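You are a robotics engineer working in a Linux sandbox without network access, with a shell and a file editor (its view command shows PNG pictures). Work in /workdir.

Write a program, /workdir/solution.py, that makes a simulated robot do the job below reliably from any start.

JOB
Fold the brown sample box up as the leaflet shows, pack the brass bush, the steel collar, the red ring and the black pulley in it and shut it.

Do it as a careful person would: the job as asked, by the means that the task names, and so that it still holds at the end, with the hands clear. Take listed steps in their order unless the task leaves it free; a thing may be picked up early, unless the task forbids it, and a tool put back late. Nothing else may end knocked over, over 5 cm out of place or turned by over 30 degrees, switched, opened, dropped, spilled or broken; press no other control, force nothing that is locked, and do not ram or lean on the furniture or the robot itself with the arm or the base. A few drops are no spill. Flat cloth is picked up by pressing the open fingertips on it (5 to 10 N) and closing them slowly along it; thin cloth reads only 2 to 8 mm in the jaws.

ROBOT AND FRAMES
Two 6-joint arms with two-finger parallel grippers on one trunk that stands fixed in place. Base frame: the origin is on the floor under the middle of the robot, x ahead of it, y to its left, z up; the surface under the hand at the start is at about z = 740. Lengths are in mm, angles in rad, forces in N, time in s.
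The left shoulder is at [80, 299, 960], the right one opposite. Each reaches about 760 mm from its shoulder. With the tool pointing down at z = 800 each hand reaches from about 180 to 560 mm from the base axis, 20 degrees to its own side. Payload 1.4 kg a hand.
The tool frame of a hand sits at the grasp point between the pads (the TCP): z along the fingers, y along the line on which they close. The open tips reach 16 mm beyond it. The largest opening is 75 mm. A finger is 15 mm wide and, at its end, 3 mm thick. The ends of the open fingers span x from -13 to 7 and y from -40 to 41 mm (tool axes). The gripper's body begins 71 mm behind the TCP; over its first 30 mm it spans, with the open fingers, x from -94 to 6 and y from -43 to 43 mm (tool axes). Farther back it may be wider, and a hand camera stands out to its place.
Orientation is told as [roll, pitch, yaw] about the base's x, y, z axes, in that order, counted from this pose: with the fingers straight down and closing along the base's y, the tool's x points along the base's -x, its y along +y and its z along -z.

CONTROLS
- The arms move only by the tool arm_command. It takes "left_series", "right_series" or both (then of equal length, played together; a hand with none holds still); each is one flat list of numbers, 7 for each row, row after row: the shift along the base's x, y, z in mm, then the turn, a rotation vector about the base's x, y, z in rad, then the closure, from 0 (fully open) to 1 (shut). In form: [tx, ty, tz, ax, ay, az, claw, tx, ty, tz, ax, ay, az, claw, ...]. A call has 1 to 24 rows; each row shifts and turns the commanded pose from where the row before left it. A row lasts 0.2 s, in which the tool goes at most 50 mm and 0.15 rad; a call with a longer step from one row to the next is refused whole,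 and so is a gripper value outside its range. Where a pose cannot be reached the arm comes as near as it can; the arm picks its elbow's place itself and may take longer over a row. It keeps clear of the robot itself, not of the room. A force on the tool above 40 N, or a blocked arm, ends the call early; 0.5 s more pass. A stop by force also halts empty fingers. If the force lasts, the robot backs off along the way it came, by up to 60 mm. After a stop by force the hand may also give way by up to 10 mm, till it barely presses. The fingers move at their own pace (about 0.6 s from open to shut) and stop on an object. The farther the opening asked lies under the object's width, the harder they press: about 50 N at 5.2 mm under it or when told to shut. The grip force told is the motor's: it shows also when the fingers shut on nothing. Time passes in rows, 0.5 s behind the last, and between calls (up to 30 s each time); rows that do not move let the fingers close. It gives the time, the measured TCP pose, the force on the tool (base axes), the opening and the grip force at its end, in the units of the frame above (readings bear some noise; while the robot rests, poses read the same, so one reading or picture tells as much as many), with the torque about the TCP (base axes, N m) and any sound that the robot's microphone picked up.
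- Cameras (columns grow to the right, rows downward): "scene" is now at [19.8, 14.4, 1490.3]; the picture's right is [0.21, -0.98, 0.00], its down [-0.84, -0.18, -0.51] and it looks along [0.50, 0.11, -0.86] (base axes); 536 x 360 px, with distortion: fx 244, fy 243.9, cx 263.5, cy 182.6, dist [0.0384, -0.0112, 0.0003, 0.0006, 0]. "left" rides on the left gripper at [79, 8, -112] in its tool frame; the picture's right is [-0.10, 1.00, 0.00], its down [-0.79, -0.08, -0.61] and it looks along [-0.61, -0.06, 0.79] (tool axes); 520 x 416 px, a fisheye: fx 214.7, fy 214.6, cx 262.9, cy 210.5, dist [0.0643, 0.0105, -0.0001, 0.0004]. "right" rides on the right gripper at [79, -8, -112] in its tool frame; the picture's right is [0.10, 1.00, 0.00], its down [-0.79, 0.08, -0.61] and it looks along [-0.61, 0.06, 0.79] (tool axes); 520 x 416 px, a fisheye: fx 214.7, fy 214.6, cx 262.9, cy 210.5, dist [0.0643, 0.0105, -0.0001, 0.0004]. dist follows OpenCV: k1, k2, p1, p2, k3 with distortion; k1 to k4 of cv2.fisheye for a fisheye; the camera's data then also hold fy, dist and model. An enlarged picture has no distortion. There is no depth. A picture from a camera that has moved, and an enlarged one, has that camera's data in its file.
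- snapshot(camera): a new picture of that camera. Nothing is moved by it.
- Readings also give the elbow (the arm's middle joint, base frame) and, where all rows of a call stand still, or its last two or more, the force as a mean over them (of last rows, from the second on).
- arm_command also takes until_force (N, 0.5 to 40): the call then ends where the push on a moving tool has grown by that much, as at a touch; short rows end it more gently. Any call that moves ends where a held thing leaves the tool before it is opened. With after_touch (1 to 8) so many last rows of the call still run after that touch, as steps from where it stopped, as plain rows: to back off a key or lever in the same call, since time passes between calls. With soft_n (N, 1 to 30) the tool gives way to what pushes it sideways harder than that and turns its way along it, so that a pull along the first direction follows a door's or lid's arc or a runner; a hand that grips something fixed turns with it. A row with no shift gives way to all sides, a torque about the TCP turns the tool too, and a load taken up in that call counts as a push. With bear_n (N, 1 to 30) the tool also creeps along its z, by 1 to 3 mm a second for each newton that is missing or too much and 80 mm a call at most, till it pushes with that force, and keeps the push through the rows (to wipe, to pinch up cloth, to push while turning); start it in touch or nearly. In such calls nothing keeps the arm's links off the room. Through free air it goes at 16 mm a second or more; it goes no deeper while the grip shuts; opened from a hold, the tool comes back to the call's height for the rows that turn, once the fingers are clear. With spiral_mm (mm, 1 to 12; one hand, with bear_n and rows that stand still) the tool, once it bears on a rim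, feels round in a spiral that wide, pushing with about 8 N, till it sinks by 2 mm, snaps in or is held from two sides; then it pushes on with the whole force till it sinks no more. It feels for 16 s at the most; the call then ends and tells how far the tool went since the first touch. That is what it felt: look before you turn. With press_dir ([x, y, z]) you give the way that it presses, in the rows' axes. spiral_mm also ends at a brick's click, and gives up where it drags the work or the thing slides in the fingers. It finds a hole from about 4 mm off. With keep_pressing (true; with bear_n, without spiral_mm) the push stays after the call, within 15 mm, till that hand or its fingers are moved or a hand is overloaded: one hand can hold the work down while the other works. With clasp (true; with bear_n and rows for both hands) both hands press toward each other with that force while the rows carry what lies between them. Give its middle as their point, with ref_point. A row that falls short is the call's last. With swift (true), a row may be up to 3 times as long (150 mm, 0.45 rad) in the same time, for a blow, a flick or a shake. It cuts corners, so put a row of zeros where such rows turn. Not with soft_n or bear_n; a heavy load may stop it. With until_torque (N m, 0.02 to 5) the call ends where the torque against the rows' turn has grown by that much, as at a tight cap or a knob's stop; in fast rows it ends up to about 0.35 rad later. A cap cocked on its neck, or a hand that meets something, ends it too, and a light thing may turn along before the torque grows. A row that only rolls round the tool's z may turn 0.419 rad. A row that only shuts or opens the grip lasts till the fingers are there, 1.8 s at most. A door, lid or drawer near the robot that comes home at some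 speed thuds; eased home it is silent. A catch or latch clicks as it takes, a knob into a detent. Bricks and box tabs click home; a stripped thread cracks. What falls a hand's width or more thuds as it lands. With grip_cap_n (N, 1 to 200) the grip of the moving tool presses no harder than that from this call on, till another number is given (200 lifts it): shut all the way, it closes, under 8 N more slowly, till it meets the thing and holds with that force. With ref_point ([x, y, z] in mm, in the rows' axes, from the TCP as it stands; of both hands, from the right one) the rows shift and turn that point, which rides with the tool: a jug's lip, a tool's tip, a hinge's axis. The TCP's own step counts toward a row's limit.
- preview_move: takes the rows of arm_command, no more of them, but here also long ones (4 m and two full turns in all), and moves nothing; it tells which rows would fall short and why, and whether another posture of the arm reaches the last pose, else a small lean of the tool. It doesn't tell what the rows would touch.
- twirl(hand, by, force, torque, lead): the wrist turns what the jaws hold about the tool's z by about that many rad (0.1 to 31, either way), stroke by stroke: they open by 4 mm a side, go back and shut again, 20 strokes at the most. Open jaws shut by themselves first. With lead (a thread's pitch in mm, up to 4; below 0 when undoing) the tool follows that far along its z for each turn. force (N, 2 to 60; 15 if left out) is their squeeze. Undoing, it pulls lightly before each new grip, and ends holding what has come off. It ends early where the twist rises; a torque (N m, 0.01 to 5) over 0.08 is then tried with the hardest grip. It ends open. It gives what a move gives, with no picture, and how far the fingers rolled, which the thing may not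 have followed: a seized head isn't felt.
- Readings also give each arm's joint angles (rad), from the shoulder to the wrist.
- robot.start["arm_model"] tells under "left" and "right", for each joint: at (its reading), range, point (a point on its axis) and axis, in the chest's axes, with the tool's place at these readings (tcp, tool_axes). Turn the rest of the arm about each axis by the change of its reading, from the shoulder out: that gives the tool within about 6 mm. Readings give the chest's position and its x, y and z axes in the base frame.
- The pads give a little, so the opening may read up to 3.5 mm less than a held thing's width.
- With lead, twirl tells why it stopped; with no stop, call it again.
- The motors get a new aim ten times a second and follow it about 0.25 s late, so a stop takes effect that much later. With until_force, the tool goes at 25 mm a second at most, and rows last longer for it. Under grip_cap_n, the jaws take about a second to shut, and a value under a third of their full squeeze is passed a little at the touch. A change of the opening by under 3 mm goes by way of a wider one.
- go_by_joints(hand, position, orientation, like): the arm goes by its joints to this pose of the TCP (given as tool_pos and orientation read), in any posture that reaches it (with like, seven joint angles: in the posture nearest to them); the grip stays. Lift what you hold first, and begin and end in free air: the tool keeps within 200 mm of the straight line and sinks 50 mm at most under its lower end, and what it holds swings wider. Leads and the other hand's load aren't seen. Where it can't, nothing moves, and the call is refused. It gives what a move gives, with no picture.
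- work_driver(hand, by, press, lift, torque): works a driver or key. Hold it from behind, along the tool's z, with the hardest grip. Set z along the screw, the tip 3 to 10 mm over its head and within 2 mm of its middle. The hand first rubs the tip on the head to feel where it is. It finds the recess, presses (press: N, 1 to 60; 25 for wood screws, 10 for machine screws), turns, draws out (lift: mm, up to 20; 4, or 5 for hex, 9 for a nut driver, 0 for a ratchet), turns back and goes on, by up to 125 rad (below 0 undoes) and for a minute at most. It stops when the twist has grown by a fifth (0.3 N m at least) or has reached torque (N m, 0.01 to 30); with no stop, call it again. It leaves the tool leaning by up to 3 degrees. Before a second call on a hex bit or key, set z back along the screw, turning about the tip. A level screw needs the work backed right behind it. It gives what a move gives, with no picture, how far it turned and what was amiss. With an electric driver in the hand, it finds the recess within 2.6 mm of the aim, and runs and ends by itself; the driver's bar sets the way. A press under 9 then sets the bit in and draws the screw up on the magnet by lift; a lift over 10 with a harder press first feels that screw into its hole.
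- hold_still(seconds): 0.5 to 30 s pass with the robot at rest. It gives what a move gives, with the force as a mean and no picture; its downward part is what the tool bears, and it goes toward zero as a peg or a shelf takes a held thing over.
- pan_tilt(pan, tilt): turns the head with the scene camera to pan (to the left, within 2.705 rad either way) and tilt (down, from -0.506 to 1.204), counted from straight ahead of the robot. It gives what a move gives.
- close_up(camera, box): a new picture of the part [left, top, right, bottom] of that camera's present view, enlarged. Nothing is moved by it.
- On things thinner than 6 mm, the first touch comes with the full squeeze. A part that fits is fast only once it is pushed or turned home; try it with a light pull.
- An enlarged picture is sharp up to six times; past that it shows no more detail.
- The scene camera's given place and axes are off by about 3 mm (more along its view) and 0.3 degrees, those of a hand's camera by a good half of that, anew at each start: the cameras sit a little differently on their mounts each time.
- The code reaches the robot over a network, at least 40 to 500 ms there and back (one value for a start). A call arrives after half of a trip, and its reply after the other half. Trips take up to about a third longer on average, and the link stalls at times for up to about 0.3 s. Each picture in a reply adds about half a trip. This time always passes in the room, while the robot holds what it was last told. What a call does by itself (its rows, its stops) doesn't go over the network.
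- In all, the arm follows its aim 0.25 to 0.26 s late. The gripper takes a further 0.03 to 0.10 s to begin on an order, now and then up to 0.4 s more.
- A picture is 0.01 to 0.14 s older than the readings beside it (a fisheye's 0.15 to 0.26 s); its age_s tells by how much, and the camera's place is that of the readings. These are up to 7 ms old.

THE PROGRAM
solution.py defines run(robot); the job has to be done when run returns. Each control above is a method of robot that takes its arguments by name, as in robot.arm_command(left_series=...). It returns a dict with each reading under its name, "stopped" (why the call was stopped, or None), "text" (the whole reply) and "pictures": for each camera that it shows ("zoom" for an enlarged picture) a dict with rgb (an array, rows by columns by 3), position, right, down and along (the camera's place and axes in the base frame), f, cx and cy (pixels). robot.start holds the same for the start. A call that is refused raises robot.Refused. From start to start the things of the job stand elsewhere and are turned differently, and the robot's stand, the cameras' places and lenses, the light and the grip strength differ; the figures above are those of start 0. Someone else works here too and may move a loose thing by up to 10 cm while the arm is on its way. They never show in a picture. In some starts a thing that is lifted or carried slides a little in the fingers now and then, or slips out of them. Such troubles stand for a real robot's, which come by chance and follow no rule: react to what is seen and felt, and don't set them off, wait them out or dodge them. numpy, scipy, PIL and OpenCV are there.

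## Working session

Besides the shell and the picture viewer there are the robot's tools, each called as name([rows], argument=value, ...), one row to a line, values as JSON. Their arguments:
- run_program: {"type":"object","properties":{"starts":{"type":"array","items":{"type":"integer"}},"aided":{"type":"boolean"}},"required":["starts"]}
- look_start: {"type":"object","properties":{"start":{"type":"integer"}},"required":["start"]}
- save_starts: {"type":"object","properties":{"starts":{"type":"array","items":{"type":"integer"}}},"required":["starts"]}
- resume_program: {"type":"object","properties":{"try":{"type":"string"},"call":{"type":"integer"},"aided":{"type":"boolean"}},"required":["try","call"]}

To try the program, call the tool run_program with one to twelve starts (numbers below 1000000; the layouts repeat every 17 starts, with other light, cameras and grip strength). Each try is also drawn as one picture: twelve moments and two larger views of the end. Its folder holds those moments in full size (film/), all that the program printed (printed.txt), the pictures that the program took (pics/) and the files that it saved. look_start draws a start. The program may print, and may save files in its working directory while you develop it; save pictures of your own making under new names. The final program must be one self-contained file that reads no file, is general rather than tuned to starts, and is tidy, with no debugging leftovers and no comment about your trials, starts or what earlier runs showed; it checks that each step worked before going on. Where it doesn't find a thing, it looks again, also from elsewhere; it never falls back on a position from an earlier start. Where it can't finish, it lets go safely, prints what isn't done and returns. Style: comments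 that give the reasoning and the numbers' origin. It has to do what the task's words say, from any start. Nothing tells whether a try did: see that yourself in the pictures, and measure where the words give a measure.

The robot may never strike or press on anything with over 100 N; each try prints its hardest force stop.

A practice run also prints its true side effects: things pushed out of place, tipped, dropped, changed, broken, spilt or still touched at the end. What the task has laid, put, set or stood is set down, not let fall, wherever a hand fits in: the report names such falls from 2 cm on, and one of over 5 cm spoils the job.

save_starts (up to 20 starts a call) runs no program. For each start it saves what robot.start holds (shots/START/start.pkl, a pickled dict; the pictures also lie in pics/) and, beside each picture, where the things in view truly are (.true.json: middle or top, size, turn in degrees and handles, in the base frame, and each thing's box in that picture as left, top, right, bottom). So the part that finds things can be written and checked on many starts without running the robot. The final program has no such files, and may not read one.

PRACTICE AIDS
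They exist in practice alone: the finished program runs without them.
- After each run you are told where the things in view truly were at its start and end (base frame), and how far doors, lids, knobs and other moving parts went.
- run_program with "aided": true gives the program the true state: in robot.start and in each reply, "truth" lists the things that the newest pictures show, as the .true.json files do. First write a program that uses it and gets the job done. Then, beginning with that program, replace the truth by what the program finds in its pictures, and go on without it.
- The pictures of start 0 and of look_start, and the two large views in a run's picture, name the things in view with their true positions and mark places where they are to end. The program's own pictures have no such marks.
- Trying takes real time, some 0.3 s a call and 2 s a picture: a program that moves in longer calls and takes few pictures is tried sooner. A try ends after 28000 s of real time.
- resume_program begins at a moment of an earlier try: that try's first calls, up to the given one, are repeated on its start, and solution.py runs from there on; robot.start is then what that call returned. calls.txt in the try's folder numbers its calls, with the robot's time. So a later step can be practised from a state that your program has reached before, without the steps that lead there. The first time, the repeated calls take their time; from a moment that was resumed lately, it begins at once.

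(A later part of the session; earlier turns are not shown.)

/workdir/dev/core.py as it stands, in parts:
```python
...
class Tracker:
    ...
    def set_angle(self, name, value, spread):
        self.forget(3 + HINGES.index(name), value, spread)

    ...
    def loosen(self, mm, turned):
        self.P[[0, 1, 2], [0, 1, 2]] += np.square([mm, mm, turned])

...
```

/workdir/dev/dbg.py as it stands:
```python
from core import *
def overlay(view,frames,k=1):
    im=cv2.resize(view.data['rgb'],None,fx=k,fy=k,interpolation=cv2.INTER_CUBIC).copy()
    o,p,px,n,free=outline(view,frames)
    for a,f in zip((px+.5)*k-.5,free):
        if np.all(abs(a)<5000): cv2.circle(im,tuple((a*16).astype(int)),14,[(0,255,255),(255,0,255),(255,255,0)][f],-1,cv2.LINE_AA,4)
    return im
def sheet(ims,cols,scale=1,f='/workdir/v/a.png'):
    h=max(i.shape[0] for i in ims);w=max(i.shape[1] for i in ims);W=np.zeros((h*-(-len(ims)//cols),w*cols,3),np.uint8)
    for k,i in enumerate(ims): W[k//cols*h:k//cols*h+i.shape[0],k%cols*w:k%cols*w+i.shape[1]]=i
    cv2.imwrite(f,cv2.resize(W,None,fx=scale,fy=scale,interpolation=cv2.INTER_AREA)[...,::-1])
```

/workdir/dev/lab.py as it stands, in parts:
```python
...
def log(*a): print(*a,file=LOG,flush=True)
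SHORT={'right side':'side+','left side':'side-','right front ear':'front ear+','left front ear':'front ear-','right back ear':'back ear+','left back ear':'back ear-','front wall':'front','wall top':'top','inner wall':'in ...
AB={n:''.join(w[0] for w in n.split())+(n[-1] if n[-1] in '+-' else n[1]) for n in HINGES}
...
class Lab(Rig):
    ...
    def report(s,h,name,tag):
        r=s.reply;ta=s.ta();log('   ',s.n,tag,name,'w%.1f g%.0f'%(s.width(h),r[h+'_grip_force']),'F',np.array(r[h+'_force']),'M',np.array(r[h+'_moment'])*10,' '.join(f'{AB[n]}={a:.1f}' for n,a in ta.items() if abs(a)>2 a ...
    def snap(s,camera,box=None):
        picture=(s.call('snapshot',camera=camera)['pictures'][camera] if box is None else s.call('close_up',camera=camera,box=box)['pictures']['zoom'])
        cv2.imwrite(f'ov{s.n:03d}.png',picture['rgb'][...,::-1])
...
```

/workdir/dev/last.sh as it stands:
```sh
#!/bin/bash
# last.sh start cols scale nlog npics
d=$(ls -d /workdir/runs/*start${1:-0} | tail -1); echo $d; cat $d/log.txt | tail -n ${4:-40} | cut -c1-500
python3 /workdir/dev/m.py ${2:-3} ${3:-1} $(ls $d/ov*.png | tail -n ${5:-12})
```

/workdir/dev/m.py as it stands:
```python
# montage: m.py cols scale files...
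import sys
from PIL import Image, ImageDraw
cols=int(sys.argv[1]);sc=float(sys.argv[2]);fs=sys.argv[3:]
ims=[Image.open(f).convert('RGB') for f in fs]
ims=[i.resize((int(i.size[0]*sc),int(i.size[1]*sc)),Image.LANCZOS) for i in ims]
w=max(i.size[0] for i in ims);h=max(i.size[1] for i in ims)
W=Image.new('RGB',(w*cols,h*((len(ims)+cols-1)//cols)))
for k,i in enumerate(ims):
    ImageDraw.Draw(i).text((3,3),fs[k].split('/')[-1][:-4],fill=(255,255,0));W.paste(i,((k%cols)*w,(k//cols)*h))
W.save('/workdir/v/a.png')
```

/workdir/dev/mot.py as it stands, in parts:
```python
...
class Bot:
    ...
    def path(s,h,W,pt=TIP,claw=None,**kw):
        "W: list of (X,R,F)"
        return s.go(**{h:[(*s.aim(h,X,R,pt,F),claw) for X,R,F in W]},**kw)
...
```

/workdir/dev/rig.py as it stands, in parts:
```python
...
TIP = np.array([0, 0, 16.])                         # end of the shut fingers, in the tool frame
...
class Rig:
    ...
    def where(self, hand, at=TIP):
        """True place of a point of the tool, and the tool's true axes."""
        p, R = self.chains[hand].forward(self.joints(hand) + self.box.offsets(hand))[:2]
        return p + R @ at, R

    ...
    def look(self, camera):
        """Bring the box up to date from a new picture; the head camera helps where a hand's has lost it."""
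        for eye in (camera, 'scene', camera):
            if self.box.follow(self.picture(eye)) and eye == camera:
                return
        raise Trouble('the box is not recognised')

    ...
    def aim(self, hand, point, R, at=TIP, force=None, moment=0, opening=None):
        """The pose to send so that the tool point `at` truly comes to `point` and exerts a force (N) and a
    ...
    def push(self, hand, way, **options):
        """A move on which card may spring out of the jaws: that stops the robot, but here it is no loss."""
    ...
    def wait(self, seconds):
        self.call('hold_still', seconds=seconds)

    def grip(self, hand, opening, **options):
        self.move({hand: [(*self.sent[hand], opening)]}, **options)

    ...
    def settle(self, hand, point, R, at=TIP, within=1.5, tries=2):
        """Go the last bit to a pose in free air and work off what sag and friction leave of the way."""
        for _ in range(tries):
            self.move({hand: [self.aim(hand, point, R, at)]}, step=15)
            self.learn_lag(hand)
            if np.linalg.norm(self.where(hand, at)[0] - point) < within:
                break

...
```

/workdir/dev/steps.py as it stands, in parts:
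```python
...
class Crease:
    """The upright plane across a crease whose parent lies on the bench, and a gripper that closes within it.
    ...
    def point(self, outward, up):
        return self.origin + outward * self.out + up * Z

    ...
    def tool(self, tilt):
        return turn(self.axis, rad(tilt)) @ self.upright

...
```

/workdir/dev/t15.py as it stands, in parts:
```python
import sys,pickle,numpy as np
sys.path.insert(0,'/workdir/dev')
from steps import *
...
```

```bash
cd /workdir; dev/last.sh 11 3 0.8 70 6 | sed -E 's/ M \[[^]]*\]//; s/ be[-+]=[^ ]*//g' | cut -c1-200
```

```text
/workdir/runs/053_start11
resumed 0.36 /workdir/runs/052_start11/state.pkl call 219
    220 35 w48 [-33.  33.] front w48.4 g0 F [-0.4 -0.8  4.9] s-=90.1 fe-=89.5 fr=87.7 to=97.5 in=25.6 s+=76.3 fe+=89.5
    221 45 w37 [-32.  32.] front w36.5 g0 F [-1.7  0.2  5.5] s-=90.2 fe-=89.5 fr=87.8 to=97.5 in=28.8 s+=90.2 fe+=89.5
    222 55 w29 [-25.  30.] front w32.0 g0 F [1.  1.7 5.6] s-=90.2 fe-=89.5 fr=88.1 to=97.5 in=36.9 s+=90.2 fe+=89.5
    223 63 w24 [-20.  28.] front w26.5 g3 F [1.  1.5 3.9] s-=90.2 fe-=89.5 fr=88.4 to=96.9 in=48.1 s+=90.2 fe+=89.5
   > 224 stopped in row 1 (right hand): the held thing left the tool; the commanded pose is now the measured one
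   > 226 stopped in row 2 (right hand): the held thing left the tool; the commanded pose is now the measured one
    228 70 w19 [-19.  22.] front w20.5 g3 F [-1.7 -1.7  1.4] s-=89.9 fe-=89.7 fr=88.7 to=95.5 in=63.0 s+=89.8 fe+=89.6
    229 77 w16 [-15.  22.] front w17.5 g21 F [-0.6 -0.4  6.1] s-=89.0 fe-=89.5 fr=88.6 to=88.0 in=74.9 s+=89.0 fe+=89.5
    230 84 w12 [-13.  22.] front w14.9 g30 F [ 0.1 -0.5  5.9] s-=88.5 fe-=89.5 fr=88.7 to=79.9 in=87.3 s+=89.0 fe+=89.5
    231 90 w9 [-11.  22.] front w13.1 g55 F [-1.  -1.2  6.8] s-=88.3 fe-=89.9 fr=89.2 to=75.1 in=95.0 s+=89.0 fe+=89.7
    233 shut front w9.2 g52 F [1.  0.7 7.2] s-=88.2 fe-=89.9 fr=89.8 to=69.8 in=108.4 s+=89.0 fe+=89.8
t: 469.6
left_tool_pos: [406.8, 140.6, 754.4]
left_orientation: [-0.454, -0.009, -0.009]
left_force: [0.3, 1.0, 19.9]
left_mean force: [-0.21, 0.47, 20.28]
left_moment: [-0.1, 0.01, 0.0]
left_grip_width: 0.0
left_grip_force: 42.7
left_joint angles: [0.218, 0.778, 0.0, 1.773, 0.482, 1.131, 0.232]
left_elbow: [260.0, 255.2, 1147.9]
right_tool_pos: [394.4, -175.9, 777.4]
right_orientation: [0.039, -0.018, -0.024]
right_force: [1.0, 0.7, 7.2]
right_mean force: [0.75, 0.28, 6.08]
right_moment: [-0.1, 0.2, 0.16]
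right_grip_width: 9.2
right_grip_force: 51.9
right_joint angles: [0.302, 0.681, 0.0, 1.752, 0.679, 1.541, 0.326]
right_elbow: [237.9, -245.1, 1165.0]
chest position: [-0.2, 0.0, 959.9]
chest axes: [[1.0, 0.0, 0.0004], [0.0, 1.0, 0.0], [-0.0004, 0.0, 1.0]]
head pan, tilt: [-0.007, 0.998]
    235 open front w14.2 g0 F [0.1 0.8 1. ] s-=88.3 fe-=89.6 fr=89.8 to=69.6 in=108.9 s+=89.0 fe+=89.6
    236 open front w30.2 g0 F [0.3 0.1 0.8] s-=88.3 fe-=89.6 fr=89.8 to=69.6 in=108.7 s+=89.0 fe+=89.6
    237 up front w30.2 g0 F [-0.7  1.1 -1.1] s-=88.3 fe-=89.6 fr=89.8 to=69.7 in=108.5 s+=89.0 fe+=89.6
END #239 t475 box 394,-106,357 (true 400,-104,358 z2 tilt0) fr=36(90) to=53(70) in=11(108) s+=81(89) fe+=78(90) s-=79(88) fe-=78(90)
```

View /workdir/v/a.png

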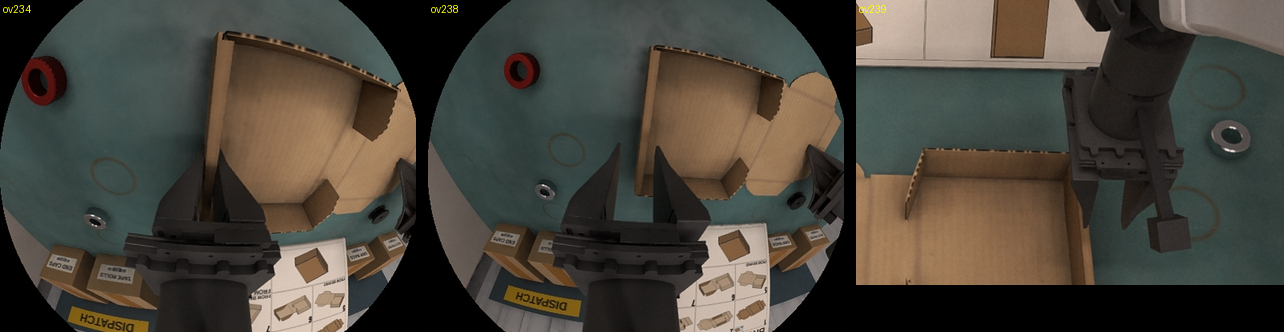

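```bash
cd /workdir
cat > solution.py <<'E'
import sys
sys.path.insert(0,'/workdir/dev')
from lab import *
from steps import *
@guarded
def run(g,j):
    h=j.lead
    for n,a in (('front',90),('top',75),('inner',105),('side+',88),('side-',88),('front ear+',90),('front ear-',90)): j.box.set_angle(n,a,1)
    j.box.loosen(4,.02);g.grip(h,0);g.look(h)
    c=Crease(g,'front',camera=-X)
    R=c.tool(0)
    g.settle(h,c.point(-4,62),R)
    for F in (4,10,16,22,28,33,36):
        g.push(h,[g.aim(h,c.point(-4,52),R,TIP,-F*Z)],step=4 if F<5 else 8);g.report(h,'front','%d %s'%(F,((g.where(h)[0]-c.origin)@np.c_[c.out,Z]).round()))
    g.wait(2);g.report(h,'front','held')
    g.push(h,[g.aim(h,c.point(-4,52),R,TIP,-3*Z),g.aim(h,c.point(-4,90),R)],step=15);g.report(h,'front','up')
    g.wait(20);g.snap(h);g.report(h,'front','later')
E
```

```text
(no output)
```

resume_program(try="053_start11", call=239, aided=true)

```text
start 11: the program ran to its end; ended at 518 s after 15 calls; force stops 0; side effects: sample box lid is still touched; picture: runs/054_start11/film.png
truly, at the start (base frame, mm): brown sample box middle [439.0, -64.0, 741.0], turned 21.0 degrees; brass bush middle [475.0, 361.0, 750.0], turned -2.0 degrees; brown sample box inside top [438.0, -62.0, 743.0], turned 21.0 degrees; steel collar middle [533.0, -351.0, 748.0], turned -146.0 degrees; red ring middle [325.0, -337.0, 749.0], turned 52.0 degrees; black pulley middle [552.0, 215.0, 749.0], turned -129.0 degrees; brown sample box left side middle [331.0, -105.0, 741.0], turned to 0.0 degrees (shut 90.0, open 0.0); brown sample box left front ear middle [367.0, -201.0, 741.0], turned to -0.0 degrees (shut 90.0, open 0.0); brown sample box left back ear middle [296.0, -11.0, 741.0],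 turned to 0.0 degrees (shut 90.0, open 0.0); brown sample box front wall middle [474.0, -158.0, 741.0], turned to -0.0 degrees (shut 90.0, open 0.0); brown sample box wall top middle [484.0, -184.0, 741.0], turned to -0.0 degrees (shut 90.0, open 0.0); brown sample box inner wall middle [493.0, -209.0, 741.0], turned to 0.0 degrees (shut 90.0, open 0.0); brown sample box back wall middle [404.0, 30.0, 741.0], turned to -0.0 degrees (shut 90.0, open 0.0); brown sample box left lid wing middle [270.0, 86.0, 741.0], turned to 0.0 degrees (shut 90.0, open 0.0); brown sample box lid flap middle [338.0, 205.0, 741.0], turned to 0.0 degrees (shut 90.0, open 0.0); brown sample box right side middle [547.0, -23.0, 741.0], turned to 0.0 degrees (shut 90.0, open 0.0)
truly, at the end (base frame, mm): brown sample box middle [400.0, -104.0, 742.0], turned -2.0 degrees; brass bush middle [475.0, 361.0, 750.0], turned -2.0 degrees; brown sample box inside top [400.0, -102.0, 743.0], turned -2.0 degrees; steel collar middle [533.0, -351.0, 748.0], turned -146.0 degrees; red ring middle [325.0, -337.0, 749.0], turned 52.0 degrees; black pulley middle [552.0, 215.0, 749.0], turned -129.0 degrees; brown sample box lid flap middle [412.0, 183.0, 742.0], turned to 0.3 degrees (shut 90.0, open 0.0); brown sample box inner wall middle [397.0, -184.0, 792.0], turned to 59.7 degrees (shut 90.0, open 0.0); brown sample box lid middle [408.0, 92.0, 741.0], turned to 0.6 degrees (shut 90.0, open 0.0); brown sample box wall top middle [396.0, -208.0, 783.0], turned to 52.8 degrees (shut 90.0, open 0.0); brown sample box front wall middle [397.0, -195.0, 761.0], turned to 53.4 degrees (shut 90.0, open 0.0); brown sample box right front ear middle [462.0, -183.0, 768.0], turned to 83.4 degrees (shut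 90.0, open 0.0); brown sample box left front ear middle [332.0, -178.0, 768.0], turned to 83.4 degrees (shut 90.0, open 0.0); brown sample box left lid wing middle [303.0, 99.0, 742.0], turned to 0.4 degrees (shut 90.0, open 0.0); brown sample box right lid wing middle [513.0, 91.0, 742.0], turned to 0.2 degrees (shut 90.0, open 0.0); brown sample box right side middle [494.0, -108.0, 766.0], turned to 84.5 degrees (shut 90.0, open 0.0)
truly, parts that move: brown sample box left side turns from 90 (shut) to 0 (open) degrees: 0 at the start, 0 to 90.2 on the way, 88.3 at the end; brown sample box left front ear turns from 90 (shut) to 0 (open) degrees: -0 at the start, -0 to 90.9 on the way, 83.4 at the end; brown sample box left back ear turns from 90 (shut) to 0 (open) degrees: 0 at the start, 0 to 0 on the way, 0 at the end; brown sample box front wall turns from 90 (shut) to 0 (open) degrees: -0 at the start, -0 to 89.9 on the way, 53.4 at the end; brown sample box wall top turns from 90 (shut) to 0 (open) degrees: -0 at the start, -0 to 97.5 on the way, 52.8 at the end; brown sample box inner wall turns from 90 (shut) to 0 (open) degrees: 0 at the start, 0 to 108.9 on the way, 59.7 at the end; brown sample box back wall turns from 90 (shut) to 0 (open) degrees: -0 at the start, -0 to -0 on the way, -0 at the end; brown sample box left lid wing turns from 90 (shut) to 0 (open) degrees: 0 at the start, 0 to 0.4 on the way, 0.4 at the end
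```

```bash
cd /workdir; dev/last.sh 11 3 0.8 70 6 | sed -E 's/ M \[[^]]*\]//; s/ be[-+]=[^ ]*//g' | cut -c1-200
```

```text
/workdir/runs/054_start11
resumed 0.87 /workdir/runs/053_start11/state.pkl call 239
  look right 1.00 134 d0 #241 t478 box 398,-106,358 (true 400,-104,358 z2 tilt0) fr=90(90) to=75(70) in=105(108) s+=88(89) fe+=90(90) s-=88(88) fe-=90(90)
    244 4 [-4. 53.] front w0.0 g40 F [ 0.  -0.1  4. ] s-=88.3 fe-=89.6 fr=89.7 to=70.0 in=107.4 s+=89.0 fe+=89.6
    245 10 [-4. 52.] front w0.0 g40 F [ 0.1 -0.7 10.3] s-=88.3 fe-=89.6 fr=89.7 to=70.2 in=107.0 s+=89.0 fe+=89.6
    246 16 [-3. 51.] front w0.0 g40 F [-0.8 -0.2 16.7] s-=88.3 fe-=89.6 fr=89.7 to=70.4 in=106.7 s+=89.0 fe+=89.6
    247 22 [-3. 51.] front w0.0 g40 F [ 0.9 -0.5 22.6] s-=88.4 fe-=89.6 fr=89.6 to=70.6 in=106.5 s+=89.0 fe+=89.6
    248 28 [-3. 50.] front w0.0 g39 F [ 0.  -0.9 27.1] s-=88.4 fe-=89.6 fr=89.6 to=70.7 in=106.2 s+=89.0 fe+=89.6
    249 33 [-1. 47.] front w0.0 g40 F [-2.1 -0.3 30.1] s-=88.3 fe-=89.6 fr=89.6 to=70.8 in=106.0 s+=89.0 fe+=89.6
    250 36 [-1. 45.] front w0.0 g40 F [ 0.9  0.  33.4] s-=88.3 fe-=89.6 fr=89.6 to=70.9 in=105.8 s+=89.0 fe+=89.6
    251 held front w0.0 g39 F [ 0.4 -0.4 32.2] s-=88.3 fe-=89.6 fr=89.5 to=70.9 in=105.6 s+=89.0 fe+=89.6
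    252 up front w0.0 g39 F [ 0.5 -0.1 -0.5] s-=88.3 fe-=89.6 fr=89.5 to=70.4 in=105.8 s+=88.3 fe+=89.6
    254 later front w0.0 g40 F [-1.1 -0.7  0. ] s-=88.3 fe-=83.4 fr=53.4 to=52.8 in=59.7 s+=84.5 fe+=83.4
END #254 t518 box 398,-106,358 (true 400,-104,358 z2 tilt0) fr=90(53) to=75(53) in=105(60) s+=88(84) fe+=90(83) s-=88(88) fe-=90(83)
```

```bash
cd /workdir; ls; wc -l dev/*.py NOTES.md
```

```text
NOTES.md
dev
pics
runs
shots
solution.py
start0
v
    94 dev/boxm.py
    45 dev/cal1.py
    21 dev/cal2.py
    28 dev/cam.py
   425 dev/core.py
    11 dev/dbg.py
    53 dev/exp018.py
    36 dev/exp021.py
    78 dev/exp023.py
    29 dev/geo.py
    35 dev/kin.py
    71 dev/lab.py
    11 dev/m.py
   102 dev/mot.py
    77 dev/old_front.py
   178 dev/rig.py
   384 dev/steps.py
    17 dev/t1.py
    11 dev/t10.py
    19 dev/t11.py
     9 dev/t12.py
    17 dev/t13.py
    11 dev/t14.py
     9 dev/t15.py
    14 dev/t2.py
    15 dev/t3.py
     6 dev/t4.py
    13 dev/t5.py
     7 dev/t6.py
    14 dev/t7.py
    20 dev/t8.py
    10 dev/t9.py
    55 NOTES.md
  1925 total
```

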